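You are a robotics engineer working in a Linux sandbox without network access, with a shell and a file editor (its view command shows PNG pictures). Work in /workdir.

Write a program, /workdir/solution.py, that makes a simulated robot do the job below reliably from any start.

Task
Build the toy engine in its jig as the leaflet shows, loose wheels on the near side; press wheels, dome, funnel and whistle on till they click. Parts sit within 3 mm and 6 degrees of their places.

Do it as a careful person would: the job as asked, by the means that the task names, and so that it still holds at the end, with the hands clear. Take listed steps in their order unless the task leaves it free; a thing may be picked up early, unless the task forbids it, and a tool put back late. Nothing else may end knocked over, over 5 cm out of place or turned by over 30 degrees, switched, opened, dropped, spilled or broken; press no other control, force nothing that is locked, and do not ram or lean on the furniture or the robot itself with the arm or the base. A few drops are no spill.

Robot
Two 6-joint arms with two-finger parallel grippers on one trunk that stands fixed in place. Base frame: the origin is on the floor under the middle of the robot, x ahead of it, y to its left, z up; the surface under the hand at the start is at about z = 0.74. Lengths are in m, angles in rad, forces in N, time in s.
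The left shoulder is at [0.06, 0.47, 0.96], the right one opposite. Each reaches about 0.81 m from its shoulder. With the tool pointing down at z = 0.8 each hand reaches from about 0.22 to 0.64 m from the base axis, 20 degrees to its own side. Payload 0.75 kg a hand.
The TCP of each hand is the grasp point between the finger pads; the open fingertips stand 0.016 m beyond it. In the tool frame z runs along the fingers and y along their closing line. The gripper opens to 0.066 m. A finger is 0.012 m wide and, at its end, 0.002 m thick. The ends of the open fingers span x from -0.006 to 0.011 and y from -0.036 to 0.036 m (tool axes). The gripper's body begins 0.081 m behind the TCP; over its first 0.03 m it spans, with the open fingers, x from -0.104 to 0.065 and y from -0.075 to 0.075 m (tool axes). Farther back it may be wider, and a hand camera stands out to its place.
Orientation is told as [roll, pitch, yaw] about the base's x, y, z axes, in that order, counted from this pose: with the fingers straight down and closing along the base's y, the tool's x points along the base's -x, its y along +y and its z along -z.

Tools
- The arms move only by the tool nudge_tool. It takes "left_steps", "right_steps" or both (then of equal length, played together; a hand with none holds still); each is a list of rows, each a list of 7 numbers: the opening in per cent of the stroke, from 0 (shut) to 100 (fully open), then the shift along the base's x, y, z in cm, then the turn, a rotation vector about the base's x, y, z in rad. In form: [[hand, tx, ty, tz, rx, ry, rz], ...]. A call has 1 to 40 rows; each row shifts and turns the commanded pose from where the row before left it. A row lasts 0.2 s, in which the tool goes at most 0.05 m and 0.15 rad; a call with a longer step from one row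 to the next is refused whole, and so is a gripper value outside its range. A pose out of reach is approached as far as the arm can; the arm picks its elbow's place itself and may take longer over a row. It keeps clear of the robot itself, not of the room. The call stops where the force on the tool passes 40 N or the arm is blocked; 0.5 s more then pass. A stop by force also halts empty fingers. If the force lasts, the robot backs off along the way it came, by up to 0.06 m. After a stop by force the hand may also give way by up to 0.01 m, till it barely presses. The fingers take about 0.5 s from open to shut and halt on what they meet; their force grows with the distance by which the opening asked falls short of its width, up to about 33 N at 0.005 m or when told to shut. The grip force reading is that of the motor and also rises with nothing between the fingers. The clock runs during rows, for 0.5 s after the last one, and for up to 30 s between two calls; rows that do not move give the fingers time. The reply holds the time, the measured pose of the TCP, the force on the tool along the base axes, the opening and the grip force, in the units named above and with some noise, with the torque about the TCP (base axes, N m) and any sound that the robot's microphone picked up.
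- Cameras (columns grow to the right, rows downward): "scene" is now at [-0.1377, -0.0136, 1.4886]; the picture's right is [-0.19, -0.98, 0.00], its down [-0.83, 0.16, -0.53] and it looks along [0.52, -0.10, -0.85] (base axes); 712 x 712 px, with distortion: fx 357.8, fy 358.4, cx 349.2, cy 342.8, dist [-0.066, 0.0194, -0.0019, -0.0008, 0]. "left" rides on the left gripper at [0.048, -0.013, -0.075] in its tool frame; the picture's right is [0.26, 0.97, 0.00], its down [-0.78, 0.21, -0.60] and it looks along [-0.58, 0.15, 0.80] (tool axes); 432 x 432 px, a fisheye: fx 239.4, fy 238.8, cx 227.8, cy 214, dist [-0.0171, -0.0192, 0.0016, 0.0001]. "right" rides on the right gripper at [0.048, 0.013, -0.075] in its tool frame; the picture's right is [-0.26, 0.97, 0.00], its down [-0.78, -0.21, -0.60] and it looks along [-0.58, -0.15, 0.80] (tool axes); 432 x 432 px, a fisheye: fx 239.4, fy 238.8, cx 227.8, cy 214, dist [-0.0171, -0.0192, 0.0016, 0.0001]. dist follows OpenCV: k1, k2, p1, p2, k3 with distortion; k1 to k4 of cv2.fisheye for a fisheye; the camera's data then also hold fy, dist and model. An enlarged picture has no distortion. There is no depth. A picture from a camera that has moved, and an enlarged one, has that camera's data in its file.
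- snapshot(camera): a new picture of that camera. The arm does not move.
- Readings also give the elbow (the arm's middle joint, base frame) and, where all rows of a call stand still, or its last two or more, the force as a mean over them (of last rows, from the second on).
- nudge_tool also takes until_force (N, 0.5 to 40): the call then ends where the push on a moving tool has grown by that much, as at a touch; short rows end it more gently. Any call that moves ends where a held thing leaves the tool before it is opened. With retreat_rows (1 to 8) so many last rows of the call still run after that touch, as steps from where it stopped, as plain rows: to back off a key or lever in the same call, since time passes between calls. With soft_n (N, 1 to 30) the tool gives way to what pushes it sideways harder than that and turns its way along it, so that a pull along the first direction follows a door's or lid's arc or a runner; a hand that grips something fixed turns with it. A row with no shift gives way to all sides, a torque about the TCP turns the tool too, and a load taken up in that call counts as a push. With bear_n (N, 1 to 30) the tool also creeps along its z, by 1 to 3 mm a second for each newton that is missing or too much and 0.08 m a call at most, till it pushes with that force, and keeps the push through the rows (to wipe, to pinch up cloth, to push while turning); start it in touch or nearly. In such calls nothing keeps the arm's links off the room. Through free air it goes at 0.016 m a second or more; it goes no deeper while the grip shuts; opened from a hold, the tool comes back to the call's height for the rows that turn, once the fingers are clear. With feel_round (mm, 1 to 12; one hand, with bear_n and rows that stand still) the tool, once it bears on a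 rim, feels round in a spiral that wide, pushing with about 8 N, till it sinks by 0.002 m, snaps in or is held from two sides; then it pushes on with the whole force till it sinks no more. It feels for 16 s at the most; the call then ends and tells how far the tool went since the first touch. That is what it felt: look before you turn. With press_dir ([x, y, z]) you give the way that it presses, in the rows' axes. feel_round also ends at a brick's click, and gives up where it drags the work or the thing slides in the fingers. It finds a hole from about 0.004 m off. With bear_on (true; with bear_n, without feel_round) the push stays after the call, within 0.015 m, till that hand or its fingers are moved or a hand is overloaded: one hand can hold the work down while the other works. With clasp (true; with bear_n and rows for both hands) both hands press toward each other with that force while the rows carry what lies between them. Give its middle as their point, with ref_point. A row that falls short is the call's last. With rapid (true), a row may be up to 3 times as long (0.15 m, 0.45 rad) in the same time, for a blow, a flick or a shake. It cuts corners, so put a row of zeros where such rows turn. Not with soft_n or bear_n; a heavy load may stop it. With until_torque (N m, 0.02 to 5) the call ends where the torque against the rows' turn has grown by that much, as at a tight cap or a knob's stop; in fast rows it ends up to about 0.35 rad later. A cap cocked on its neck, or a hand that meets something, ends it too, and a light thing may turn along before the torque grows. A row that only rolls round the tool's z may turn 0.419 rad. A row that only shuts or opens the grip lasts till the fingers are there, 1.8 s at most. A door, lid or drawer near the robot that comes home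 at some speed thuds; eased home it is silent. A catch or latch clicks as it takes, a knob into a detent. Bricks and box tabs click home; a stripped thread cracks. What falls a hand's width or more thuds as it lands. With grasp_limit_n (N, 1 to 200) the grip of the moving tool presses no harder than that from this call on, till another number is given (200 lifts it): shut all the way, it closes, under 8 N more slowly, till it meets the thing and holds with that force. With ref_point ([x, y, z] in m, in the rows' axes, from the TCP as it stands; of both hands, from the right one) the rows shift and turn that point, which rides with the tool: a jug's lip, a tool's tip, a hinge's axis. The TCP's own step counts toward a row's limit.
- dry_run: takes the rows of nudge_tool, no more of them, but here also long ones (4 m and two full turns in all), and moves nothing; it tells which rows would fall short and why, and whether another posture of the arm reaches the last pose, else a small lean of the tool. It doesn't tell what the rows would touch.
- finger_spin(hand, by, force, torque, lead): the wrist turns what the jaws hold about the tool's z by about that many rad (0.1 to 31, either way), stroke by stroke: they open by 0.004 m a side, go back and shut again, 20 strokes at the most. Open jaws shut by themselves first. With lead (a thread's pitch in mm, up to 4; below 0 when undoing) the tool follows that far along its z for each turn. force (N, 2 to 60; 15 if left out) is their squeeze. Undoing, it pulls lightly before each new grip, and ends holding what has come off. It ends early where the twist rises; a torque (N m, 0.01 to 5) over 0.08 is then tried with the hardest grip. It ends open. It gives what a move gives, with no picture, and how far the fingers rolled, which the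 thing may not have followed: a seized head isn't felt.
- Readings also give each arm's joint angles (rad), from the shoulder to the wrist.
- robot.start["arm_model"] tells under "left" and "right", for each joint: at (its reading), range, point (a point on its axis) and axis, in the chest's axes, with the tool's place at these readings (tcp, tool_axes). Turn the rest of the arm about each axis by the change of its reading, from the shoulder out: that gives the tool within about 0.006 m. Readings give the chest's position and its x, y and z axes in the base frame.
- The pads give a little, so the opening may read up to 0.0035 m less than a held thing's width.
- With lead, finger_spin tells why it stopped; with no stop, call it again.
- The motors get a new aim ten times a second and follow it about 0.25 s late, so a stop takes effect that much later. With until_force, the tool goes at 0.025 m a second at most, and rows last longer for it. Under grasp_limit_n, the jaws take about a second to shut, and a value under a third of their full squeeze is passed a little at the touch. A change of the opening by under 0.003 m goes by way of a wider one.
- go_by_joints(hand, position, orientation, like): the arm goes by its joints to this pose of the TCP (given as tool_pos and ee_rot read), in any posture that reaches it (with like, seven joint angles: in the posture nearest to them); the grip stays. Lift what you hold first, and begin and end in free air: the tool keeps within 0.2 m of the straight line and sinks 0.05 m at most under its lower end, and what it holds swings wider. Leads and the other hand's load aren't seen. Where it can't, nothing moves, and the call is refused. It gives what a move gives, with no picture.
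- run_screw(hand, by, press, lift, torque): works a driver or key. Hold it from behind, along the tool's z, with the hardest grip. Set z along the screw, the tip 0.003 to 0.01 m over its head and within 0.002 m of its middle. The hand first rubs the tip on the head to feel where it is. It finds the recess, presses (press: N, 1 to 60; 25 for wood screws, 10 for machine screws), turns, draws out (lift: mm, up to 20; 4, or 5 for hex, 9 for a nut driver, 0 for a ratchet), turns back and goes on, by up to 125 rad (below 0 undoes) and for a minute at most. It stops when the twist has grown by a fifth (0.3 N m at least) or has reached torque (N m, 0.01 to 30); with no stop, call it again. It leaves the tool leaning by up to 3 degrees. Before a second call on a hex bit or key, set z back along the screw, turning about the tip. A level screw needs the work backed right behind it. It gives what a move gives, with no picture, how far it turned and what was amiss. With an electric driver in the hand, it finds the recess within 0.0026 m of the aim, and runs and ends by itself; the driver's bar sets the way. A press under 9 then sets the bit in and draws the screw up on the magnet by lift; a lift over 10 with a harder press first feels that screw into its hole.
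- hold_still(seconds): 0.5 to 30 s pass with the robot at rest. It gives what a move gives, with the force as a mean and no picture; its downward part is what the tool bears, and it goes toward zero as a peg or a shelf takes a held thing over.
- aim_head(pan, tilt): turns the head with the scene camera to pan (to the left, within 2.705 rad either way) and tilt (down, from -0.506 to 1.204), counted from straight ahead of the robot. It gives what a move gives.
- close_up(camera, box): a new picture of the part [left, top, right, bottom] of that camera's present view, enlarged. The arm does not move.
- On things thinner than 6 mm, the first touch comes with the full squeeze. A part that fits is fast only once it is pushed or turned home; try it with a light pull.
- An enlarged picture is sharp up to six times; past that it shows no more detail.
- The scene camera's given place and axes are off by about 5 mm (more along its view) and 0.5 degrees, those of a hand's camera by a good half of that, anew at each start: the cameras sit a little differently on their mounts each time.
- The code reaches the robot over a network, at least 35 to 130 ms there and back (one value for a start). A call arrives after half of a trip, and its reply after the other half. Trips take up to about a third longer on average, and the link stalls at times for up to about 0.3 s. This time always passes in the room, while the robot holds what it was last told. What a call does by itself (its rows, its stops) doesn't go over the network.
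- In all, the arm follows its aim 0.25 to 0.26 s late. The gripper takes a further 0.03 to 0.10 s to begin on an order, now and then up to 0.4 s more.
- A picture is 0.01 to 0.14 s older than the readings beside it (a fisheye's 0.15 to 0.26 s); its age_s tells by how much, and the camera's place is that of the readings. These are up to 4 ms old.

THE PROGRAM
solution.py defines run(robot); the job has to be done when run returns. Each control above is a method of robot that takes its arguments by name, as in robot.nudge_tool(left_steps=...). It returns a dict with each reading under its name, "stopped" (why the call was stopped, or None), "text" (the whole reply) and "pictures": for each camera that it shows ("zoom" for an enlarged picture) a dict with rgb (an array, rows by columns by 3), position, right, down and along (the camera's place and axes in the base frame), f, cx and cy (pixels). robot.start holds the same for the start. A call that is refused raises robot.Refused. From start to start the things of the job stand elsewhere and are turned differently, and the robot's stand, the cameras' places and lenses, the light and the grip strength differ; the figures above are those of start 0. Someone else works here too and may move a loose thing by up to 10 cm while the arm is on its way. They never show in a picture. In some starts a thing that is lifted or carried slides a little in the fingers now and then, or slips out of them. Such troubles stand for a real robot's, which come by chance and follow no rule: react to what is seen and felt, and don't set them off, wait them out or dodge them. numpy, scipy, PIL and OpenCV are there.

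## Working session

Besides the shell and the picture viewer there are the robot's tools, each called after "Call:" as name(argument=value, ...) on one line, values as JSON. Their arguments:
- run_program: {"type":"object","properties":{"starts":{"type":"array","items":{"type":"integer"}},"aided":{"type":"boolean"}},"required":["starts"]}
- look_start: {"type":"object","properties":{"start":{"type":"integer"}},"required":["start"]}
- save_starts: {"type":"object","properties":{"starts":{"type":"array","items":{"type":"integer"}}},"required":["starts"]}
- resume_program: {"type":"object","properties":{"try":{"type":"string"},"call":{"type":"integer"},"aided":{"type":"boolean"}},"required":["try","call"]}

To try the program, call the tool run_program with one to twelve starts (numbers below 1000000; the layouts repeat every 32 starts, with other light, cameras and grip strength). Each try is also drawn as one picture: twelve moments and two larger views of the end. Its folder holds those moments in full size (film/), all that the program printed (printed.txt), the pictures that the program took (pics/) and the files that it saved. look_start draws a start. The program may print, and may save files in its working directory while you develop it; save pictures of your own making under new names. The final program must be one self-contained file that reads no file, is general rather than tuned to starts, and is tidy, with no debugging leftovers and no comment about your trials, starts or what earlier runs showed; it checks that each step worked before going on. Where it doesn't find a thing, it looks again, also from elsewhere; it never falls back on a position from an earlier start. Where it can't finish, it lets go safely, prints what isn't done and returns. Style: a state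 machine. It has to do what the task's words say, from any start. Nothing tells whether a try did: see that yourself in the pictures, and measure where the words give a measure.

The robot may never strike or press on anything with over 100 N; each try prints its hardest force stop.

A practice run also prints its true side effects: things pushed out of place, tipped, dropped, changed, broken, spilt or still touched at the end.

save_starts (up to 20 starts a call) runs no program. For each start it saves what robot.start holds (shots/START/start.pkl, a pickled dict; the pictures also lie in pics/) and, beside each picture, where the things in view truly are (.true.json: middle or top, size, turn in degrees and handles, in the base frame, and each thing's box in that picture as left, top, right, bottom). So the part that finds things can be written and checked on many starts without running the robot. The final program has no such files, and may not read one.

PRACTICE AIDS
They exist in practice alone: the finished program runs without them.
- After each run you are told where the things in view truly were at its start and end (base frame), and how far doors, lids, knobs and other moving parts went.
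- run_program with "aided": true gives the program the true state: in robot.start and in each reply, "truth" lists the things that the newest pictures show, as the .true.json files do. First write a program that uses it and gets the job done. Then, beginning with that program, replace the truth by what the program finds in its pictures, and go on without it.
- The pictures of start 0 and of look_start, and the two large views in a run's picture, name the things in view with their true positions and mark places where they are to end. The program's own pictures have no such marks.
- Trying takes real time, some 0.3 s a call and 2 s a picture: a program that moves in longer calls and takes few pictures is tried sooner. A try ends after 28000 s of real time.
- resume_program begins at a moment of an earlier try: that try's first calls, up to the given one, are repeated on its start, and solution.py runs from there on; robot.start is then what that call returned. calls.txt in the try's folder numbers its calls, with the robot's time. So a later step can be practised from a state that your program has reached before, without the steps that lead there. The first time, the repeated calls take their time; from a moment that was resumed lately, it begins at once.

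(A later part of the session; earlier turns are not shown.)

Call:
run_program(starts=[1,3,6,8,10,12,14,2,5,9], aided=true)

```text
start 1: the program ran to its end; ended at 1333 s after 921 calls; force stops 0; side effects: en axle2 is still touched; picture: runs/053_start1/film.png
truly, at the start (base frame, m): wheeled axle middle [0.618, -0.066, 0.773], turned 66.0 degrees; walnut keeper middle [0.584, 0.23, 0.749], turned -10.0 degrees; wheeled axle middle [0.42, 0.122, 0.773], turned -171.0 degrees; walnut keeper middle [0.441, 0.432, 0.749], turned -87.0 degrees; wheeled axle middle [0.446, 0.507, 0.773], turned -6.0 degrees; walnut keeper middle [0.529, 0.46, 0.749], turned -53.0 degrees; yellow buffer beam middle [0.588, 0.051, 0.75], turned 180.0 degrees; yellow buffer beam middle [0.441, 0.275, 0.75], turned -49.0 degrees; walnut footplate middle [0.42, -0.047, 0.745], turned -96.0 degrees; green boiler middle [0.626, -0.235, 0.762], turned 77.0 degrees; black smokebox middle [0.428, -0.427, 0.762], turned 47.0 degrees; blue cab middle [0.465, -0.223, 0.773], turned -142.0 degrees; white cab roof middle [0.732, -0.426, 0.745], turned -164.0 degrees; loose red wheel middle [0.65, 0.076, 0.746], turned 140.0 degrees; loose red wheel middle [0.633, 0.339, 0.746], turned -63.0 degrees; loose red wheel middle [0.52, 0.303, 0.746], turned -105.0 degrees
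truly, at the end (base frame, m): wheeled axle middle [0.595, -0.047, 0.773], turned 30.0 degrees; walnut keeper middle [0.584, 0.23, 0.749], turned -10.0 degrees; wheeled axle middle [0.693, 0.264, 0.778], turned -35.0 degrees; walnut keeper middle [0.441, 0.432, 0.749], turned -87.0 degrees; wheeled axle middle [0.593, 0.051, 0.773], turned 168.0 degrees; walnut keeper middle [0.529, 0.46, 0.749], turned -53.0 degrees; yellow buffer beam middle [0.607, 0.123, 0.75], turned 169.0 degrees; yellow buffer beam middle [0.441, 0.275, 0.75], turned -49.0 degrees; walnut footplate middle [0.424, -0.046, 0.745], turned -97.0 degrees; green boiler middle [0.626, -0.235, 0.762], turned 77.0 degrees; black smokebox middle [0.428, -0.427, 0.762], turned 47.0 degrees; blue cab middle [0.465, -0.223, 0.773], turned -142.0 degrees; white cab roof middle [0.732, -0.426, 0.745], turned -164.0 degrees; loose red wheel middle [0.555, -0.451, 0.761], turned -180.0 degrees; loose red wheel middle [0.633, 0.339, 0.746], turned -63.0 degrees; loose red wheel middle [0.473, -0.006, 0.752], turned -27.0 degrees
Setback: the wheel at +0 mm does not show in its place.
Setback: the axle is not in the fingers as it was.
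Setback: nudge_tool was refused: row 1 steps farther than a row can; nothing moved.
Setback: the wheel at +0 mm does not show in its place.
Setback: the axle is not in the fingers as it was.
Setback: nudge_tool was refused: row 1 steps farther than a row can; nothing moved.

start 3: the program ran to its end; ended at 1987 s after 1658 calls; force stops 0; side effects: none; picture: runs/053_start3/film.png
truly, at the start (base frame, m): wheeled axle middle [0.474, -0.064, 0.773], turned -92.0 degrees; walnut keeper middle [0.401, 0.236, 0.749], turned -92.0 degrees; wheeled axle middle [0.663, 0.063, 0.773], turned 164.0 degrees; walnut keeper middle [0.52, 0.338, 0.749], turned 54.0 degrees; wheeled axle middle [0.725, 0.318, 0.773], turned 26.0 degrees; walnut keeper middle [0.447, 0.276, 0.749], turned 84.0 degrees; yellow buffer beam middle [0.396, -0.152, 0.75], turned -74.0 degrees; yellow buffer beam middle [0.607, -0.051, 0.75], turned -98.0 degrees; walnut footplate middle [0.386, 0.065, 0.745], turned -85.0 degrees; green boiler middle [0.389, -0.515, 0.762], turned 146.0 degrees; black smokebox middle [0.355, -0.24, 0.762], turned 165.0 degrees; blue cab middle [0.725, -0.317, 0.773], turned -34.0 degrees; white cab roof middle [0.459, -0.294, 0.745], turned 137.0 degrees; loose red wheel middle [0.597, 0.165, 0.746], turned -96.0 degrees; loose red wheel middle [0.518, 0.249, 0.746], turned 102.0 degrees; loose red wheel middle [0.513, 0.417, 0.746], turned 174.0 degrees
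truly, at the end (base frame, m): wheeled axle middle [0.531, 0.003, 0.773], turned 89.0 degrees; wheeled axle middle [0.53, -0.101, 0.773], turned 90.0 degrees; wheeled axle middle [0.529, -0.049, 0.773], turned -90.0 degrees; yellow buffer beam middle [0.53, 0.061, 0.788], turned -90.0 degrees; yellow buffer beam middle [0.529, -0.16, 0.788], turned -90.0 degrees; walnut footplate middle [0.531, -0.05, 0.803], turned -90.0 degrees; green boiler middle [0.53, -0.049, 0.83], turned 90.0 degrees; black smokebox middle [0.53, -0.127, 0.83], turned 91.0 degrees; blue cab middle [0.53, 0.028, 0.841], turned -90.0 degrees; white cab roof middle [0.531, 0.029, 0.879], turned 77.0 degrees; loose red wheel middle [0.503, -0.101, 0.773], turned -90.0 degrees; loose red wheel middle [0.504, 0.003, 0.773], turned 89.0 degrees; loose red wheel middle [0.502, -0.049, 0.773], turned -90.0 degrees; yellow dome middle [0.53, -0.075, 0.864], turned -68.0 degrees; black funnel middle [0.53, -0.127, 0.874], turned -129.0 degrees; red whistle middle [0.53, 0.029, 0.898], turned 133.0 degrees
Setback: something holds the right hand up.
The engine is built.

start 6: the program ran to its end; ended at 1988 s after 1555 calls; force stops 0; side effects: none; picture: runs/053_start6/film.png
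truly, at the start (base frame, m): wheeled axle middle [0.302, 0.237, 0.773], turned -76.0 degrees; walnut keeper middle [0.685, 0.181, 0.749], turned 32.0 degrees; wheeled axle middle [0.583, 0.126, 0.773], turned -52.0 degrees; walnut keeper middle [0.388, 0.213, 0.749], turned -30.0 degrees; wheeled axle middle [0.328, 0.138, 0.773], turned 20.0 degrees; walnut keeper middle [0.608, 0.448, 0.749], turned 61.0 degrees; yellow buffer beam middle [0.556, -0.009, 0.75], turned 177.0 degrees; yellow buffer beam middle [0.323, 0.411, 0.75], turned 131.0 degrees; walnut footplate middle [0.365, -0.047, 0.745], turned 96.0 degrees; green boiler middle [0.647, -0.032, 0.762], turned -85.0 degrees; black smokebox middle [0.405, -0.452, 0.762], turned -114.0 degrees; blue cab middle [0.573, -0.369, 0.773], turned -25.0 degrees; white cab roof middle [0.618, -0.233, 0.745], turned 37.0 degrees; loose red wheel middle [0.578, 0.28, 0.746], turned -18.0 degrees; loose red wheel middle [0.491, 0.355, 0.746], turned 29.0 degrees; loose red wheel middle [0.348, 0.309, 0.746], turned -122.0 degrees
truly, at the end (base frame, m): wheeled axle middle [0.481, 0.053, 0.773], turned -91.0 degrees; wheeled axle middle [0.48, -0.051, 0.773], turned -90.0 degrees; wheeled axle middle [0.48, 0.001, 0.773], turned 91.0 degrees; yellow buffer beam middle [0.481, 0.112, 0.788], turned -90.0 degrees; yellow buffer beam middle [0.48, -0.11, 0.788], turned -90.0 degrees; walnut footplate middle [0.48, 0.0, 0.803], turned 90.0 degrees; green boiler middle [0.48, 0.001, 0.83], turned -90.0 degrees; black smokebox middle [0.48, -0.077, 0.83], turned 90.0 degrees; blue cab middle [0.48, 0.079, 0.841], turned -179.0 degrees; white cab roof middle [0.48, 0.079, 0.879], turned 126.0 degrees; loose red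 wheel middle [0.453, -0.051, 0.773], turned -90.0 degrees; loose red wheel middle [0.453, 0.053, 0.773], turned 89.0 degrees; loose red wheel middle [0.453, 0.0, 0.773], turned -89.0 degrees; yellow dome middle [0.48, -0.025, 0.864], turned -78.0 degrees; black funnel middle [0.48, -0.077, 0.874], turned 128.0 degrees; red whistle middle [0.48, 0.079, 0.898], turned -8.0 degrees
Setback: the buffer beam is not where it was.
Setback: the buffer beam does not lie as it was set down.
Setback: something holds the right hand up.
Setback: the wheel at -52 mm does not go home.
The engine is built.

start 8: the program ran to its end; ended at 1124 s after 470 calls; force stops 0; side effects: none; picture: runs/053_start8/film.png
truly, at the start (base frame, m): wheeled axle middle [0.541, 0.361, 0.773], turned 130.0 degrees; walnut keeper middle [0.523, 0.16, 0.749], turned 174.0 degrees; wheeled axle middle [0.402, 0.193, 0.773], turned 144.0 degrees; walnut keeper middle [0.232, 0.18, 0.749], turned 56.0 degrees; wheeled axle middle [0.249, 0.266, 0.773], turned -94.0 degrees; walnut keeper middle [0.347, 0.094, 0.749], turned 30.0 degrees; yellow buffer beam middle [0.578, 0.09, 0.75], turned -24.0 degrees; walnut footplate middle [0.311, -0.09, 0.745], turned -103.0 degrees; green boiler middle [0.554, -0.256, 0.762], turned -102.0 degrees; black smokebox middle [0.492, -0.514, 0.762], turned 109.0 degrees; blue cab middle [0.316, -0.393, 0.773], turned 43.0 degrees; white cab roof middle [0.361, -0.278, 0.745], turned 152.0 degrees; loose red wheel middle [0.567, 0.005, 0.746], turned -154.0 degrees; loose red wheel middle [0.581, 0.269, 0.746], turned -10.0 degrees; loose red wheel middle [0.361, 0.287, 0.746], turned -33.0 degrees; yellow dome middle [0.439, -0.254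, 0.752], turned 57.0 degrees
truly, at the end (base frame, m): wheeled axle middle [0.541, 0.361, 0.773], turned 130.0 degrees; walnut keeper middle [0.523, 0.16, 0.749], turned 174.0 degrees; wheeled axle middle [0.402, 0.193, 0.773], turned 144.0 degrees; walnut keeper middle [0.232, 0.18, 0.749], turned 56.0 degrees; wheeled axle middle [0.249, 0.266, 0.773], turned -94.0 degrees; walnut keeper middle [0.347, 0.094, 0.749], turned 30.0 degrees; yellow buffer beam middle [0.461, 0.016, 0.75], turned -171.0 degrees; yellow buffer beam middle [0.578, 0.09, 0.75], turned -24.0 degrees; walnut footplate middle [0.313, -0.091, 0.745], turned -103.0 degrees; green boiler middle [0.554, -0.256, 0.762], turned -102.0 degrees; black smokebox middle [0.492, -0.514, 0.762], turned 109.0 degrees; blue cab middle [0.316, -0.393, 0.773], turned 43.0 degrees; white cab roof middle [0.361, -0.278, 0.745], turned 152.0 degrees; loose red wheel middle [0.567, 0.005, 0.746], turned -154.0 degrees; loose red wheel middle [0.581, 0.269, 0.746], turned -10.0 degrees; loose red wheel middle [0.361, 0.287, 0.746], turned -33.0 degrees
Setback: there is no way to fit the axle at +52 mm.
Setback: there is no way to fit the axle at +52 mm.
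Setback: there is no way to fit the axle at +52 mm.
Setback: there is no way to fit the axle at +52 mm.
Setback: there is no way to fit the axle at +52 mm.
Setback: there is no way to fit the axle at +52 mm.

start 10: the program ran to its end; ended at 1622 s after 1280 calls; force stops 0; side effects: en keeper2 is still touched; en keeper2 does not stay where it was left; picture: runs/053_start10/film.png
truly, at the start (base frame, m): wheeled axle middle [0.315, 0.244, 0.773], turned -114.0 degrees; walnut keeper middle [0.575, 0.068, 0.749], turned -42.0 degrees; wheeled axle middle [0.603, 0.321, 0.773], turned -143.0 degrees; walnut keeper middle [0.52, 0.292, 0.749], turned -32.0 degrees; wheeled axle middle [0.466, 0.159, 0.773], turned 66.0 degrees; walnut keeper middle [0.28, -0.015, 0.749], turned 77.0 degrees; yellow buffer beam middle [0.618, -0.002, 0.75], turned -32.0 degrees; yellow buffer beam middle [0.318, 0.135, 0.75], turned -25.0 degrees; walnut footplate middle [0.328, -0.157, 0.745], turned 51.0 degrees; green boiler middle [0.648, -0.107, 0.762], turned -66.0 degrees; black smokebox middle [0.622, -0.389, 0.762], turned -146.0 degrees; blue cab middle [0.508, -0.564, 0.773], turned -6.0 degrees; white cab roof middle [0.531, -0.476, 0.745], turned -163.0 degrees; loose red wheel middle [0.384, 0.157, 0.746], turned 101.0 degrees; loose red wheel middle [0.553, 0.219, 0.746], turned 39.0 degrees; loose red wheel middle [0.443, 0.236, 0.746], turned 18.0 degrees
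truly, at the end (base frame, m): wheeled axle middle [0.481, -0.047, 0.773], turned -90.0 degrees; walnut keeper middle [0.481, -0.099, 0.788], turned -89.0 degrees; wheeled axle middle [0.48, -0.151, 0.773], turned -90.0 degrees; walnut keeper middle [0.478, -0.149, 0.82], turned -90.0 degrees; wheeled axle middle [0.481, -0.099, 0.773], turned -90.0 degrees; walnut keeper middle [0.48, -0.047, 0.788], turned 90.0 degrees; yellow buffer beam middle [0.625, -0.098, 0.75], turned -32.0 degrees; yellow buffer beam middle [0.318, 0.135, 0.75], turned -25.0 degrees; walnut footplate middle [0.328, -0.157, 0.745], turned 51.0 degrees; green boiler middle [0.36, -0.55, 0.762], turned -46.0 degrees; black smokebox middle [0.622, -0.389, 0.762], turned -146.0 degrees; blue cab middle [0.508, -0.564, 0.773], turned -6.0 degrees; white cab roof middle [0.531, -0.476, 0.745], turned -163.0 degrees; loose red wheel middle [0.453, -0.047, 0.773], turned 90.0 degrees; loose red wheel middle [0.453, -0.151, 0.773], turned 90.0 degrees; loose red wheel middle [0.453, -0.098, 0.773], turned 90.0 degrees
Setback: the keeper is not in the fingers as it was.
Setback: the keeper is not in the fingers as it was.
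Setback: the keeper is not in the fingers as it was.
Setback: the keeper is not in the fingers as it was.
Setback: the keeper is not in the fingers as it was.
Setback: the keeper is not in the fingers as it was.

start 12: the program ran to its end; ended at 2600 s after 1991 calls; force stops 0; side effects: none; picture: runs/053_start12/film.png
truly, at the start (base frame, m): wheeled axle middle [0.621, 0.169, 0.773], turned -80.0 degrees; walnut keeper middle [0.499, 0.413, 0.749], turned -71.0 degrees; wheeled axle middle [0.342, 0.418, 0.773], turned 74.0 degrees; walnut keeper middle [0.271, 0.151, 0.749], turned 58.0 degrees; wheeled axle middle [0.448, 0.204, 0.773], turned -106.0 degrees; walnut keeper middle [0.563, 0.102, 0.749], turned -98.0 degrees; yellow buffer beam middle [0.552, 0.268, 0.75], turned -63.0 degrees; yellow buffer beam middle [0.412, 0.126, 0.75], turned 9.0 degrees; walnut footplate middle [0.35, -0.019, 0.745], turned -90.0 degrees; green boiler middle [0.608, -0.149, 0.762], turned 91.0 degrees; black smokebox middle [0.33, -0.189, 0.762], turned 10.0 degrees; blue cab middle [0.556, -0.35, 0.773], turned -122.0 degrees; white cab roof middle [0.312, -0.304, 0.745], turned -129.0 degrees; loose red wheel middle [0.361, 0.191, 0.746], turned 86.0 degrees; loose red wheel middle [0.372, 0.273, 0.746], turned -30.0 degrees; loose red wheel middle [0.294, 0.218, 0.746], turned -70.0 degrees
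truly, at the end (base frame, m): wheeled axle middle [0.481, -0.051, 0.773], turned 90.0 degrees; wheeled axle middle [0.482, 0.053, 0.773], turned 90.0 degrees; wheeled axle middle [0.482, 0.001, 0.773], turned 90.0 degrees; yellow buffer beam middle [0.48, 0.111, 0.788], turned -89.0 degrees; yellow buffer beam middle [0.48, -0.109, 0.788], turned -90.0 degrees; walnut footplate middle [0.48, 0.001, 0.803], turned -90.0 degrees; green boiler middle [0.481, 0.001, 0.83], turned 90.0 degrees; black smokebox middle [0.481, -0.077, 0.83], turned -92.0 degrees; blue cab middle [0.48, 0.079, 0.841], turned 0.0 degrees; white cab roof middle [0.48, 0.079, 0.879], turned 68.0 degrees; loose red wheel middle [0.453, -0.051, 0.773], turned 90.0 degrees; loose red wheel middle [0.454, 0.001, 0.773], turned 90.0 degrees; loose red wheel middle [0.455, 0.053, 0.773], turned -90.0 degrees; yellow dome middle [0.481, -0.025, 0.864], turned 37.0 degrees; black funnel middle [0.481, -0.077, 0.874], turned -72.0 degrees; red whistle middle [0.481, 0.079, 0.898], turned 46.0 degrees
Setback: the wheel at +0 mm does not go home.
Setback: the keeper at -52 mm does not go in.
The engine is built.

start 14: the program ran to its end; ended at 1875 s after 1138 calls; force stops 0; side effects: none; picture: runs/053_start14/film.png
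truly, at the start (base frame, m): wheeled axle middle [0.656, 0.237, 0.773], turned 55.0 degrees; walnut keeper middle [0.503, 0.092, 0.749], turned 39.0 degrees; wheeled axle middle [0.31, 0.258, 0.773], turned -109.0 degrees; walnut keeper middle [0.287, 0.071, 0.749], turned -120.0 degrees; wheeled axle middle [0.568, 0.226, 0.773], turned -128.0 degrees; walnut keeper middle [0.389, 0.005, 0.749], turned -29.0 degrees; yellow buffer beam middle [0.324, 0.175, 0.75], turned -150.0 degrees; yellow buffer beam middle [0.556, -0.162, 0.75], turned 6.0 degrees; walnut footplate middle [0.351, -0.226, 0.745], turned 141.0 degrees; green boiler middle [0.58, -0.304, 0.762], turned 128.0 degrees; black smokebox middle [0.484, -0.466, 0.762], turned -126.0 degrees; blue cab middle [0.357, -0.539, 0.773], turned -62.0 degrees; white cab roof middle [0.264, -0.411, 0.745], turned 127.0 degrees; loose red wheel middle [0.584, -0.048, 0.746], turned 68.0 degrees; loose red wheel middle [0.411, 0.136, 0.746], turned -142.0 degrees; loose red wheel middle [0.435, 0.257, 0.746], turned -177.0 degrees
truly, at the end (base frame, m): wheeled axle middle [0.48, -0.099, 0.773], turned -89.0 degrees; walnut keeper middle [0.503, 0.092, 0.749], turned 39.0 degrees; wheeled axle middle [0.48, -0.047, 0.773], turned -91.0 degrees; walnut keeper middle [0.287, 0.071, 0.749], turned -120.0 degrees; wheeled axle middle [0.479, -0.151, 0.773], turned 91.0 degrees; walnut keeper middle [0.389, 0.005, 0.749], turned -29.0 degrees; yellow buffer beam middle [0.324, 0.175, 0.75], turned -150.0 degrees; yellow buffer beam middle [0.556, -0.162, 0.75], turned 6.0 degrees; walnut footplate middle [0.353, -0.225, 0.745], turned 140.0 degrees; green boiler middle [0.58, -0.304, 0.762], turned 128.0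 degrees; black smokebox middle [0.484, -0.466, 0.762], turned -126.0 degrees; blue cab middle [0.357, -0.539, 0.773], turned -62.0 degrees; white cab roof middle [0.264, -0.411, 0.745], turned 127.0 degrees; loose red wheel middle [0.452, -0.152, 0.773], turned 91.0 degrees; loose red wheel middle [0.449, -0.046, 0.772], turned -91.0 degrees; loose red wheel middle [0.453, -0.1, 0.773], turned -89.0 degrees
Setback: the wheel at +52 mm does not go home.
Setback: the wheel is not where it was.
Setback: the axle is not where it was.
Setback: the axle is not where it was.
Setback: the axle is not where it was.
Setback: there is no way to fit the axle at +52 mm.

start 2: the program ran to its end; ended at 1271 s after 1005 calls; force stops 0; side effects: none; picture: runs/053_start2/film.png
truly, at the start (base frame, m): wheeled axle middle [0.457, 0.4, 0.773], turned 84.0 degrees; walnut keeper middle [0.491, 0.021, 0.749], turned -24.0 degrees; wheeled axle middle [0.237, 0.131, 0.773], turned 111.0 degrees; walnut keeper middle [0.35, 0.175, 0.749], turned 2.0 degrees; wheeled axle middle [0.608, 0.422, 0.773], turned 151.0 degrees; walnut keeper middle [0.245, 0.276, 0.749], turned -30.0 degrees; yellow buffer beam middle [0.511, 0.128, 0.75], turned -133.0 degrees; yellow buffer beam middle [0.439, 0.504, 0.75], turned -76.0 degrees; walnut footplate middle [0.35, -0.026, 0.745], turned 87.0 degrees; green boiler middle [0.519, -0.059, 0.762], turned -2.0 degrees; black smokebox middle [0.432, -0.339, 0.762], turned 95.0 degrees; blue cab middle [0.286, -0.398, 0.773], turned 4.0 degrees; white cab roof middle [0.557, -0.368, 0.745], turned -17.0 degrees; loose red wheel middle [0.626, 0.309, 0.746], turned -55.0 degrees; loose red wheel middle [0.359,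 0.344, 0.746], turned 138.0 degrees; loose red wheel middle [0.331, 0.454, 0.746], turned -172.0 degrees
truly, at the end (base frame, m): wheeled axle middle [0.431, 0.051, 0.773], turned 90.0 degrees; walnut keeper middle [0.43, -0.001, 0.788], turned 90.0 degrees; wheeled axle middle [0.431, 0.103, 0.773], turned 90.0 degrees; walnut keeper middle [0.431, 0.103, 0.788], turned 90.0 degrees; wheeled axle middle [0.431, -0.001, 0.773], turned 90.0 degrees; walnut keeper middle [0.431, 0.05, 0.788], turned 90.0 degrees; yellow buffer beam middle [0.33, 0.325, 0.75], turned 150.0 degrees; yellow buffer beam middle [0.431, 0.162, 0.788], turned -91.0 degrees; walnut footplate middle [0.311, -0.2, 0.745], turned 120.0 degrees; green boiler middle [0.519, -0.059, 0.762], turned -2.0 degrees; black smokebox middle [0.432, -0.339, 0.762], turned 95.0 degrees; blue cab middle [0.286, -0.398, 0.773], turned 4.0 degrees; white cab roof middle [0.557, -0.368, 0.745], turned -17.0 degrees; loose red wheel middle [0.404, -0.002, 0.773], turned -90.0 degrees; loose red wheel middle [0.404, 0.103, 0.773], turned 90.0 degrees; loose red wheel middle [0.404, 0.051, 0.773], turned -90.0 degrees
Setback: the wheel is not where it was.
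Setback: the keeper has slid too far in the fingers.
Setback: the buffer beam at -110 mm does not go in.
Setback: the buffer beam does not lie as it was set down.
Setback: the buffer beam is not where it was.
Setback: the buffer beam is not where it was.

start 5: the program ran to its end; ended at 1881 s after 1537 calls; force stops 0; side effects: none; picture: runs/053_start5/film.png
truly, at the start (base frame, m): wheeled axle middle [0.278, 0.414, 0.773], turned -28.0 degrees; walnut keeper middle [0.596, 0.196, 0.749], turned 84.0 degrees; wheeled axle middle [0.232, 0.303, 0.773], turned -97.0 degrees; walnut keeper middle [0.347, 0.292, 0.749], turned 25.0 degrees; wheeled axle middle [0.498, 0.184, 0.773], turned 42.0 degrees; walnut keeper middle [0.247, 0.163, 0.749], turned -153.0 degrees; yellow buffer beam middle [0.595, 0.28, 0.75], turned 6.0 degrees; yellow buffer beam middle [0.255, 0.096, 0.75], turned -30.0 degrees; walnut footplate middle [0.34, 0.071, 0.745], turned -83.0 degrees; green boiler middle [0.58, -0.105, 0.762], turned -90.0 degrees; black smokebox middle [0.313, -0.252, 0.762], turned -66.0 degrees; blue cab middle [0.429, -0.333, 0.773], turned -97.0 degrees; white cab roof middle [0.565, 0.077, 0.745], turned 39.0 degrees; loose red wheel middle [0.422, 0.281, 0.746], turned -44.0 degrees; loose red wheel middle [0.397, 0.362, 0.746], turned 59.0 degrees; loose red wheel middle [0.257, 0.495, 0.746], turned 179.0 degrees
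truly, at the end (base frame, m): wheeled axle middle [0.43, 0.051, 0.773], turned -90.0 degrees; wheeled axle middle [0.431, 0.103, 0.773], turned -90.0 degrees; wheeled axle middle [0.429, -0.001, 0.773], turned 90.0 degrees; yellow buffer beam middle [0.431, 0.162, 0.788], turned -90.0 degrees; yellow buffer beam middle [0.43, -0.06, 0.788], turned 90.0 degrees; walnut footplate middle [0.43, 0.051, 0.803], turned -90.0 degrees; green boiler middle [0.43, 0.051, 0.83], turned -90.0 degrees; black smokebox middle [0.43, -0.027, 0.83], turned -90.0 degrees; blue cab middle [0.431, 0.129, 0.841], turned -90.0 degrees; white cab roof middle [0.431, 0.129, 0.879], turned 18.0 degrees; loose red wheel middle [0.402, -0.001, 0.773], turned -90.0 degrees; loose red wheel middle [0.403, 0.051, 0.773], turned 90.0 degrees; loose red wheel middle [0.403, 0.103, 0.773], turned 90.0 degrees; yellow dome middle [0.431, 0.025, 0.864], turned 37.0 degrees; black funnel middle [0.43, -0.027, 0.874], turned -72.0 degrees; red whistle middle [0.431, 0.129, 0.898], turned 28.0 degrees
Setback: the wheel at -52 mm does not line up with its axle.
Setback: the keeper at +52 mm does not show in its place.
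The engine is built.

start 9: the program ran to its end; ended at 1646 s after 1216 calls; force stops 0; side effects: en keeper3 is still touched; picture: runs/053_start9/film.png
truly, at the start (base frame, m): wheeled axle middle [0.5, -0.075, 0.773], turned 104.0 degrees; walnut keeper middle [0.231, 0.092, 0.749], turned 104.0 degrees; wheeled axle middle [0.265, 0.292, 0.773], turned -165.0 degrees; walnut keeper middle [0.453, 0.183, 0.749], turned 105.0 degrees; wheeled axle middle [0.447, 0.402, 0.773], turned 13.0 degrees; walnut keeper middle [0.498, 0.236, 0.749], turned -51.0 degrees; yellow buffer beam middle [0.291, 0.199, 0.75], turned -139.0 degrees; yellow buffer beam middle [0.355, 0.423, 0.75], turned 75.0 degrees; walnut footplate middle [0.278, -0.145, 0.745], turned -91.0 degrees; green boiler middle [0.568, -0.319, 0.762], turned 9.0 degrees; black smokebox middle [0.252, -0.37, 0.762], turned -126.0 degrees; blue cab middle [0.493, -0.45, 0.773], turned 51.0 degrees; white cab roof middle [0.352, -0.315, 0.745], turned -87.0 degrees; loose red wheel middle [0.494, 0.076, 0.746], turned -79.0 degrees; loose red wheel middle [0.301, 0.108, 0.746], turned -118.0 degrees; loose red wheel middle [0.339, 0.302, 0.746], turned 137.0 degrees
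truly, at the end (base frame, m): wheeled axle middle [0.431, -0.101, 0.773], turned -89.0 degrees; walnut keeper middle [0.431, -0.048, 0.788], turned -90.0 degrees; wheeled axle middle [0.431, -0.048, 0.773], turned -90.0 degrees; walnut keeper middle [0.431, -0.1, 0.788], turned 90.0 degrees; wheeled axle middle [0.43, -0.153, 0.773], turned 90.0 degrees; walnut keeper middle [0.431, -0.152, 0.819], turned -90.0 degrees; yellow buffer beam middle [0.291, 0.199, 0.75], turned -139.0 degrees; yellow buffer beam middle [0.355, 0.423, 0.75], turned 75.0 degrees; walnut footplate middle [0.278, -0.145, 0.745], turned -91.0 degrees; green boiler middle [0.568, -0.319, 0.762], turned 9.0 degrees; black smokebox middle [0.252, -0.37, 0.762], turned -126.0 degrees; blue cab middle [0.493, -0.45, 0.773], turned 51.0 degrees; white cab roof middle [0.352, -0.315, 0.745], turned -87.0 degrees; loose red wheel middle [0.403, -0.153, 0.773], turned -90.0 degrees; loose red wheel middle [0.403, -0.101, 0.773], turned -89.0 degrees; loose red wheel middle [0.404, -0.048, 0.773], turned 90.0 degrees
Setback: the keeper has slid too far in the fingers.
Setback: the keeper has slid too far in the fingers.
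Setback: the keeper has slid too far in the fingers.
Setback: the keeper is not in the fingers as it was.
Setback: the keeper is not in the fingers as it was.
Setback: the keeper is not in the fingers as it was.
```

```bash
cd /workdir; cat src/i_hands.py
```

```text
# ----------------------------------------------------------------------------- handling

RETRY_OFFSETS = np.array([(0, 0, 0), (0, 0, 0), (0, 1.3, 0.012), (0, -1.3, -0.012), (1.3, 0, -0.012), (-1.3, 0, 0.012)]) * (MM, MM, 1)


class Load:
    """A part in the fingers. hold is where the hand is seen to be in the part's frame, and taken is where it closed."""

    def __init__(self, arm, thing, grasp, hold):
        self.arm, self.thing, self.grasp, self.hold, self.taken = arm, thing, grasp, hold, hold

    @property
    def place(self):
        return self.arm.tool @ inv(self.hold)

    @property
    def firm(self):
        return -5 * MM < self.arm.gap - self.grasp.width < 3 * MM


class Hands:
    """What the arms can do with the parts. One arm works at a time, while the other is parked."""

    def __init__(self, link, eyes, arms, world):
        self.link, self.eyes, self.arms, self.world = link, eyes, arms, world
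        self.calibrated, self.out, self.load, self.way_out = set(), None, None, None

    def along(self, vector):
        """A vector of the jig's frame in the world."""
        return self.world.jig[:3, :3] @ vector

    def park(self):
        if self.out:
            self.travel(self.out, PARKING[self.out.hand], self.out.opening)
            self.out = None

    def travel(self, arm, tool, opening=0.0):
        """Takes the hand to a pose by a way that clears everything, once the other arm is out of the way."""
        if self.out is not arm:
            self.park()
            self.out = arm
        goal = arm.calibration.joints(arm.hand, tool)
        if not np.isfinite(goal).all():
            raise Trouble(f"a pose is out of the {arm.hand} arm's reach")
        load = self.load.thing.kind.bodies(inv(self.load.hold)) if self.load else []
        cluster = Cluster(hand_bodies(np.eye(4), arm.gap) + (load or finger_bodies(np.eye(4), opening)))
        planner = Planner(self.world, self.arms, self.world.bodies(self.load and self.load.thing))
        self.way_out = None
        for posture in planner.route(arm, cluster, goal, 0.02 if arm in self.calibrated else 0.045):
            if norm(posture - arm.goal) > 0.005:
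                arm.swing(posture)
            arm.opening = opening

    def outlooks(self, arm, point, count):
        """Postures, well above everything, in which the hand's camera looks at a point."""
        random, planner, postures = np.random.default_rng(0), Planner(self.world, self.arms, self.world.bodies()), []
        toward = unit((SHOULDERS[arm.hand] - point) * (1, 1, 0))
        for _ in range(20 * count):
            place = point + toward * random.uniform(0, 0.3) + random.uniform((-0.1, -0.1, 0.12), (0.1, 0.1, 0.26))
            tool = pose(place, rot(np.r_[random.normal(0, 0.45, 2), 0]) @ rot(Z * random.uniform(-np.pi, np.pi)) @ DOWN)
            camera, q = tool @ CAMERA_MOUNTS[arm.hand], arm.reach(tool)
            if strain(q) < 2 and camera[:3, 2] @ unit(point + Z * 0.04 - camera[:3, 3]) > 0.88 and len(postures) < count:
                room, height = planner.clearance(arm, hand_cluster(66), q, 0.05)
                postures += [(q, tool, point - camera[:3, 3])] if room >= 0.05 and height > 0.11 else []
        return postures

    def calibrate(self, arm):
        """Looks at the jig from the postures that tell the most about the arm, and at the fingers."""
        def worth(k):
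            distance = norm(postures[k][2])
            noise = np.repeat([distance ** 2 * 0.01, distance * 0.008], 3) ** 2
            return np.linalg.slogdet(arm.calibration.camera_doubt(arm.hand, postures[k][0]) / noise + np.eye(6))[1]

        postures, seen = self.outlooks(arm, self.world.jig[:3, 3], 150), 0
        for gap in [FULL_GAP, 0.02, 0.04] * 4:
            if seen < 7 and postures:
                self.travel(arm, postures.pop(max(range(len(postures)), key=worth))[1], opening=gap)
                view = self.eyes.hand_view(arm)
                seen += self.eyes.sight_engine(arm, view) is not None
                self.eyes.sight_fingers(arm, view)
        if seen < 4:
            raise Trouble(f"the {arm.hand} hand's camera does not find the jig")
        self.calibrated.add(arm)

    def sweep(self, fallen):
        """Looks over the table with the hands' cameras till all parts are found, first where the head cannot see."""
        jig = self.world.jig[:3, 3]
        for places in ([(-0.2, 0.12), (-0.2, 0.38)], [(0.1, 0.08), (0.12, 0.38), (-0.05, 0.3)]):
            for (arm, side), (x, y) in itertools.product(zip(self.arms, (1, -1)), places):
                point = jig + (x, side * y, 0)
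                if self.world.missing() and (postures := self.outlooks(arm, point, 60)):
                    self.travel(arm, min(postures, key=lambda posture: unit(posture[2])[2])[1], opening=FULL_GAP)
                    self.world.things += self.eyes.search(self.eyes.hand_view(arm), point, 0.2, self.world.missing(), fallen)

    def grasp(self, thing, choice):
        """Closes the fingers on a part. Tells whether it still lay where the choice was made for."""
        arm, grasp, turn = choice.arm, choice.grasp, inv(thing.pose) @ choice.place
        self.travel(arm, shifted(choice.tool @ BACK, Z * 0.025), opening=grasp.opening)
        for doubt, back in ((3 * MM, 0.022), (1 * MM, 0.004)):
            view = self.eyes.hand_view(arm)
            if not self.eyes.locate_loose(arm, view, thing, doubt, 12 * doubt):
                found = self.eyes.search(view, thing.middle, 0.14, [thing.kind], True, without=thing)
                if not found:
                    self.world.things.remove(thing)
                    self.world.ghosts.append(thing)
                    raise Trouble(f"the {thing.kind.name} is not where it was")
                thing.pose = found[0].pose
                self.withdraw()
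                return False
            target = thing.pose @ turn @ grasp.tool
            self.way_out = target @ BACK
            arm.glide(target @ pose(-Z * back))
        arm.settle(target @ pose(-Z * back), tolerance(1.5, 1.5, 1.5, 0.03), PADS)
        arm.settle(target, tolerance(1, 1, 0.8, 0.03), PADS)
        arm.set_gap(0)
        off, closing = difference(inv(thing.pose @ turn) @ arm.tool, grasp.tool), grasp.tool[:3, 1]
        hold = stepped(grasp.tool, np.r_[off[:3] - closing * (off[:3] @ closing), closing * (off[3:] @ closing)])
        load = Load(arm, thing, grasp, hold)
        if not load.firm:
            arm.set_gap(grasp.opening)
            grasp.cost += 1
            raise Trouble(f"the fingers did not close squarely on the {thing.kind.name}")
        self.load, self.way_out = load, shifted(arm.tool, Z * LIFT)
        return True

    def withdraw(self):
        """Takes the hand out of the narrow place where it is, if it is in one."""
        if self.way_out is not None:
            target, self.way_out = self.way_out, None
            self.out.glide(target)

    def let_go(self, relaxed=True):
        """Opens the fingers so far that they keep as clear of the part as of its neighbours."""
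        load, arm = self.load, self.load.arm
        planner = Planner(self.world, self.arms, self.world.bodies(load.thing))

        def room(gap):
            cluster = hand_cluster(round(gap / MM))
            return min([(gap - load.grasp.width) / 2] + [planner.obstacles.clearance(cluster, arm.tool @ back, 0.01) + 1 * MM
                                                         for back in (np.eye(4), BACK)])

        if relaxed:
            arm.relax()
        load.thing.pose = load.place
        self.load, self.way_out = None, arm.tool @ BACK
        arm.set_gap(max(np.linspace(load.grasp.release, min(load.grasp.width + 0.022, FULL_GAP), 8), key=room))
        self.withdraw()

    def look(self, seat=np.eye(4)):
        """Sees how the part is held. Gives its seat on the engine, as the same picture shows it."""
        load, view = self.load, self.eyes.hand_view(self.load.arm)
        load.thing.pose = load.place
        fix = self.eyes.sight_engine(load.arm, view)
        close = self.eyes.enlarged(load.arm.hand, view, load.thing.middle, 0.035) if load.thing.kind is AXLE else view
        if not (load.firm and self.eyes.sight_held(close, load)):
            raise Trouble(f"the {load.thing.kind.name} is not in the fingers as it was")
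        return view, seat if fix is None else fix @ seat

    def set_down(self, choice):
        """Lowers the part till the table bears it; from higher up if it does not show how it is held."""
        load, arm = self.load, self.load.arm
        self.travel(arm, pose(Z * 0.035) @ choice.place @ load.hold)
        doubt = 1.5 * MM if self.eyes.sight_held(self.eyes.hand_view(arm), load) else 0.012
        target = choice.place @ load.hold
        self.way_out = shifted(target, Z * LIFT)
        arm.glide(shifted(target, Z * (4 * MM + 2 * doubt)))
        arm.advance(target, PADS, -Z, -doubt, 2.5 * MM, 2.5 * MM)
        self.let_go()
        load.thing.pose, load.thing.relays = choice.place, load.thing.relays + 1
        if not self.eyes.locate_loose(arm, self.eyes.hand_view(arm), load.thing, 3 * MM, 0.2):
            raise Trouble(f"the {load.thing.kind.name} does not lie as it was set down")

    def unload(self):
        """Backs the hand out and sets down what it holds; a part that has left the fingers counts as missing."""
        self.withdraw()
        load = self.load
        if load and not load.firm:
            self.load = None
            self.world.things.remove(load.thing)
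        elif load:
            load.thing.pose = load.place
            plan = plan_unloading(self.world, self.arms, load.thing, Choice(0, load.arm, load.grasp.slid(load.hold), load.place))
            if not plan:
                raise Trouble(f"there is no place to put the {load.thing.kind.name} down")
            self.set_down(plan.put)

    def rake(self, plan):
        """Pushes a part over the table with the lower end of the footplate, and lays that back."""
        load, arm, thing = self.load, self.load.arm, plan.raked
        self.travel(arm, pose(Z * 0.035) @ plan.put.place @ load.hold)
        self.look()
        start, corners = plan.put.place @ load.hold, apply(plan.put.place, PLATE.corners)
        self.way_out = shifted(start, Z * LIFT)
        thing.relays += 1
        arm.glide(shifted(start, Z * 4 * MM))
        arm.settle(start, tolerance(2, 2, 1.2, 0.03), apply(inv(start), corners[corners[:, 2].argmin()]), tries=4)
        arm.glide(shifted(start, plan.stroke + unit(plan.stroke) * 8 * MM), 0.008)
        self.way_out, thing.pose = shifted(arm.tool, Z * LIFT - unit(plan.stroke) * 0.025), shifted(thing.pose, plan.stroke)
        self.withdraw()
        self.set_down(plan.pick)

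    def hover(self, step, choice, offset):
        """Brings the part to an offset from its place. Gives that place, in a turn that suits how it is now held."""
        load = self.load
        for _ in range(3):
            place = pose(-Z * step.short) @ choice.place
            self.travel(load.arm, pose(self.along(offset)) @ place @ load.hold)
            view, _ = self.look()
            if (np.abs(difference(load.hold, choice.grasp.tool)) < tolerance(2, 2, 2, 0.04)).all():
                break
            planner = Planner(self.world, [load.arm], self.world.bodies(load.thing))
            choices = planner.fits(step, [(load.arm, load.grasp.slid(load.hold))]).ranked(1)
            if not choices:
                raise Trouble(f"the {step.kind.name} has slid too far in the fingers")
            choice = choices[0]
            if norm(difference(pose(-Z * step.short) @ choice.place, place)) < 0.01:
                break
        return view, place

    def fit(self, step, choice):
        """Lowers the part onto the engine, searching a little if it lands on a rim. A cap is then pressed home."""
        load, arm = self.load, self.load.arm
        _, place = self.hover(step, choice, step.aside + Z * (step.catches[0] + 0.012))
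        self.way_out, middle = arm.tool, apply(self.world.jig, (0, step.y, step.place[2, 3]))
        self.link.clicked()
        for x, y, turn in RETRY_OFFSETS:
            seated = self.aim(place, self.along(step.aside) + Z * (step.catches[0] + 0.005))
            target, point = motion(np.r_[self.along(step.aside) + (x, y, 0), 0, 0, turn], middle) @ seated, apply(inv(seated), middle)
            if self.lower(step, target, point):
                break
            arm.relax()
            arm.advance(shifted(arm.tool, Z * (step.catches[0] + arm.miss(target, point)[2])), point, Z, 0, 5 * MM, 8 * MM, gain=0.3)
        else:
            raise Trouble(f"{step} does not go in")
        if step.kind in CAPS:
            load.thing.home = self.press(arm, apply(inv(load.hold), load.thing.kind.middle))
        if step.kind is AXLE:
            self.rest_axle(seated)
        self.let_go(relaxed=step.kind is not AXLE)
        load.thing.pose, load.thing.step = place, step

    def aim(self, place, offset):
        """Holds the part at an offset from its place and looks. Gives the hand's pose that would seat it."""
        load = self.load
        for _ in range(3):
            load.arm.glide(pose(offset) @ place @ load.hold)
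            hold = load.hold
            seat = self.look(place)[1]
            if (np.abs(difference(load.hold, hold)) < tolerance(3, 3, 3, 0.04)).all():
                return seat @ load.hold
        raise Trouble(f"the {load.thing.kind.name} keeps sliding in the fingers")

    def lower(self, step, target, point):
        """Goes down past each catch in short strides, easing off where the part binds. Tells whether it got past them all."""
        arm = self.load.arm

        def descend(height, stride, patience, gain=0.7, enough=0.0):
            return arm.advance(target, point, -Z, height, stride, patience, gain) or -arm.miss(target, point)[2] < enough

        def slide(height, gain):
            for stride in (4 * MM if step.kind is ROOF else 8 * MM, 3 * MM, 3 * MM):
                if descend(height, stride, 8 * MM, gain, enough=height + 2 * MM):
                    return True
                arm.relax()
            return False

        for catch in step.catches:
            if not slide(catch + 2.5 * MM, 0.7):
                return False
            arm.settle(shifted(target, Z * (catch + 2 * MM)), tolerance(0.5, 0.5, 2, 0.008), point, tries=3)
            past = functools.partial(descend, max(catch - 5 * MM, step.short), 2 * MM, 4 * MM, enough=catch - 3.5 * MM)
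            if not (past() or step.kind is KEEPER and arm.rub(point, self.along(Y * 1 * MM)) and past(gain=0)):
                return False
        if step.kind is AXLE:
            return slide(3 * MM, 0.3)
        if slide(max(3 * MM, step.short), 0.3):
            descend(step.short or -1.5 * MM, 1.5 * MM, 2.5 * MM, gain=0)
        return True

    def rest_axle(self, level):
        """An axle only just balances in its slot: its wheel end is laid down first, and drawn lightly against the chassis."""
        arm, across = self.load.arm, self.along(Y)
        dipped = motion(np.r_[Z * 1 * MM - across * (arm.miss(level, PADS)[:3] @ across), across * 3 * DEG], apply(level, PADS)) @ level
        arm.glide(shifted(dipped, self.along(np.array([2.5, 0, 1]) * MM)))
        if arm.advance(dipped, PADS, self.along(-X), 0.4 * MM, 1.5 * MM, 4 * MM, gain=0.5):
            arm.advance(dipped, PADS, self.along(-X), -2.5 * MM, 1.2 * MM, 1.8 * MM, gain=0.5)

    def press(self, arm, point):
        """Bears down harder and harder. Tells whether something has clicked."""
        for force in (5, 9, 14, 20):
            arm.bear(-Z * force, point)
            if self.link.clicked():
                return True
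        return False

    def thread(self, step, choice):
        """Slides the wheel onto its axle, which is watched through the wheel's hole, and levels the two."""
        load, arm, axle = self.load, self.load.arm, self.world.in_line(AXLE, step)
        view, place = self.hover(step, choice, np.array([-0.025, 0, 0.042]))
        seen = self.eyes.sight_axle(self.eyes.enlarged(arm.hand, view, apply(axle.pose, Z * 0.06), 0.016), axle, 0.4)
        turn, way = rot(turn_between(place[:3, 2], axle.pose[:3, 2])) @ place[:3, :3], -axle.pose[:3, 2]

        def miss(distance=0.0):
            """What the hand has to do to hold the wheel's face in line with the axle, at a distance before its end."""
            return arm.miss(pose(apply(axle.pose, Z * (AXLE.height + distance)), turn) @ load.hold, hub)

        def aside():
            return miss()[:3] - way * (miss()[:3] @ way)

        hub, fine = inv(load.hold)[:3, 3], tolerance(0.6, 0.2, 0.2, 0.005)
        self.way_out = pose(apply(axle.pose, Z * (AXLE.height + 0.018)), turn) @ load.hold
        arm.glide(shifted(self.way_out, way * 4 * MM))
        arm.settle(shifted(self.way_out, way * 9 * MM), tolerance(2, 1, 1, 0.015), hub, tries=4)
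        for allowed in np.linspace(0.5, 1.4, 10) * MM:
            seen = self.eyes.sight_through_wheel(load, axle, (0.2, 0.8, 1.2)) or seen
            hub = inv(load.hold)[:3, 3]
            if (left := miss()[:3] @ way) < 3.5 * MM and norm(aside()) < allowed and seen:
                break
            arm.steer(miss(max(left - 4 * MM, 2.3 * MM)), hub, fine)
        else:
            raise Trouble(f"{step} does not line up with its axle")
        start, stride, axle.astray = axle.middle, left + 2.5 * MM, True
        for _ in range(6):
            arm.steer(np.r_[0.7 * aside(), 0, 0, 0], hub, fine, way * stride)
            self.eyes.sight_through_wheel(load, axle, (1.0, 0.4, 0.4))
            depth, stride = -miss()[:3] @ way, 2.3 * MM
            if depth > 7 * MM or (axle.middle - start) @ way > 4.5 * MM or (place - load.place)[:3, 3] @ way < 2.5 * MM:
                break
        if depth < 4.5 * MM:
            raise Trouble(f"{step} does not go onto its axle")
        start = arm.tool
        end = pose(self.along(np.array([-2.3 * MM, (load.place - place)[:3, 3] @ self.along(Y), 0.5 * MM]))) @ place @ load.hold
        for share in (0.5, 1):
            arm.steer(arm.miss(stepped(start, difference(end, start) * share), hub), hub, fine)
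        self.let_go()
        load.thing.pose, load.thing.step, axle.pose, axle.astray = place, step, self.world.jig @ axle.step.place, False

    def poke(self, thing, hub, radius, stroke):
        """Pushes a part toward its place with the shut fingers, and stays there. Tells how far short they came to rest."""
        thing.pose = self.world.jig @ thing.step.place
        choice = Planner(self.world, self.arms, self.world.bodies(thing)).pokes(thing, apply(thing.pose, hub), radius, stroke)
        if not choice:
            return None
        arm, start = choice.arm, shifted(choice.tool, -stroke)
        self.travel(arm, shifted(start, Z * 0.025))
        self.way_out = arm.tool
        self.eyes.sight_engine(arm, self.eyes.hand_view(arm), without=thing)
        arm.glide(shifted(start, Z * 5 * MM))
        arm.settle(start, tolerance(1.5, 1.5, 1, 0.03), PADS, tries=3)
        arm.advance(choice.tool, PADS, unit(stroke), -5 * MM, 3 * MM, 4.5 * MM)
        return arm.miss(choice.tool, PADS)[:3] @ unit(stroke)

    def push_flush(self, axle):
        """Pushes an axle in till its fixed wheel lies against the chassis."""
        stroke, axle.astray = 0.017 if axle.astray else 0.011, False
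        if self.poke(axle, np.zeros(3), 0.015, self.along(-X * stroke)) is not None:
            self.out.relax()
            self.out.shift(self.along(X * 4 * MM))
            self.withdraw()

    def push_down(self, thing):
        """Pushes a part down from above, beside the peg if that stands out of it."""
        top = Z * thing.kind.height + X * 0.013 * (thing.kind in (SMOKEBOX, CAB, ROOF))
        high = max(0, thing.middle[2] - apply(self.world.jig @ thing.step.place, thing.kind.middle)[2])
        self.link.clicked()
        if (short := self.poke(thing, top, 0, -Z * (high + 8 * MM))) is None:
            raise Trouble(f"no hand can get at {thing.step} to press it")
        thing.home = self.press(self.out, PADS) if thing.kind in CAPS else abs(short) < 2.5 * MM
        self.out.relax()
        self.withdraw()
        if short < -3.5 * MM and not thing.home:
            self.world.things.remove(thing)
            raise Trouble(f"the fingers do not feel {thing.step}")

    def pinch(self, wheel, bearing, grip):
        """Presses a wheel onto its axle: one fingertip bears on the far wheel's tread while the other closes on the hub."""
        world, axle = self.world, self.world.in_line(AXLE, wheel.step)
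        others = [body for thing in world.things if thing not in (wheel, axle) for body in thing.bodies]
        choice = Planner(world, self.arms, world.fixtures() + [Body(JIG, world.jig)] + others).pinches(wheel.step)
        if not choice:
            raise Trouble(f"no hand can get at {wheel.step} to press it")
        arm, outward, tip = choice.arm, choice.place[:3, 2], inv(choice.grasp.tool)[:3, 3]
        astride = shifted(choice.tool, self.along(-X * 4 * MM))
        self.travel(arm, shifted(astride, outward * 0.028), opening=FULL_GAP)
        self.way_out = arm.tool
        arm.settle(shifted(astride, outward * 0.028), tolerance(1, 2, 2, 0.02), tip, tries=2)
        arm.advance(astride, tip, -outward, 7 * MM, 5 * MM, 5 * MM)
        view = self.eyes.hand_view(arm)
        self.eyes.sight_engine(arm, view)
        wheel.pose = world.jig @ shifted(wheel.step.place, -X * 2 * MM)
        if not self.eyes.locate(view, wheel, spread_of((2 * MM, 0.4 * MM, 0.4 * MM), 0), 0.5):
            raise Trouble(f"{wheel.step} does not show")
        hub = apply(inv(world.jig) @ wheel.pose, Z * WHEEL.height)[0]
        target = shifted(choice.tool, self.along(X * (hub + 0.0357)))
        arm.settle(shifted(target, outward * 3 * MM), tolerance(0.5, 1, 1, 0.01), tip)
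        arm.settle(shifted(target, outward * 0.5 * MM), tolerance(0.4, 0.8, 0.5, 0.01), tip)
        self.link.clicked()
        for force, drag in ((2.5, 2), (5, 4), (8, 5), (bearing, 5.5)):
            arm.bear(-outward * force - self.along(X) * drag, tip)
        arm.set_gap(arm.gap - 6.5 * MM, grip)
        arm.relax()
        arm.set_gap(FULL_GAP)
        self.withdraw()
        wheel.home = axle.home = self.link.clicked()
        if wheel.home:
            wheel.pose = world.jig @ wheel.step.place

    def inspect(self, thing):
        """Checks, with the hand that has just let go, that a part is on the engine, and whether it is right down."""
        view, level = self.eyes.hand_view(self.out), thing.middle[2]
        self.eyes.sight_engine(self.out, view, without=thing)
        if not (thing.home or self.eyes.sight_seated(view, thing)):
            raise Trouble(f"{thing.step} does not show in its place")
        if thing.kind not in (AXLE, WHEEL, *CAPS):
            thing.home = thing.middle[2] < level + 2.5 * MM
        if thing.home:
            thing.pose = self.world.jig @ thing.step.place
```

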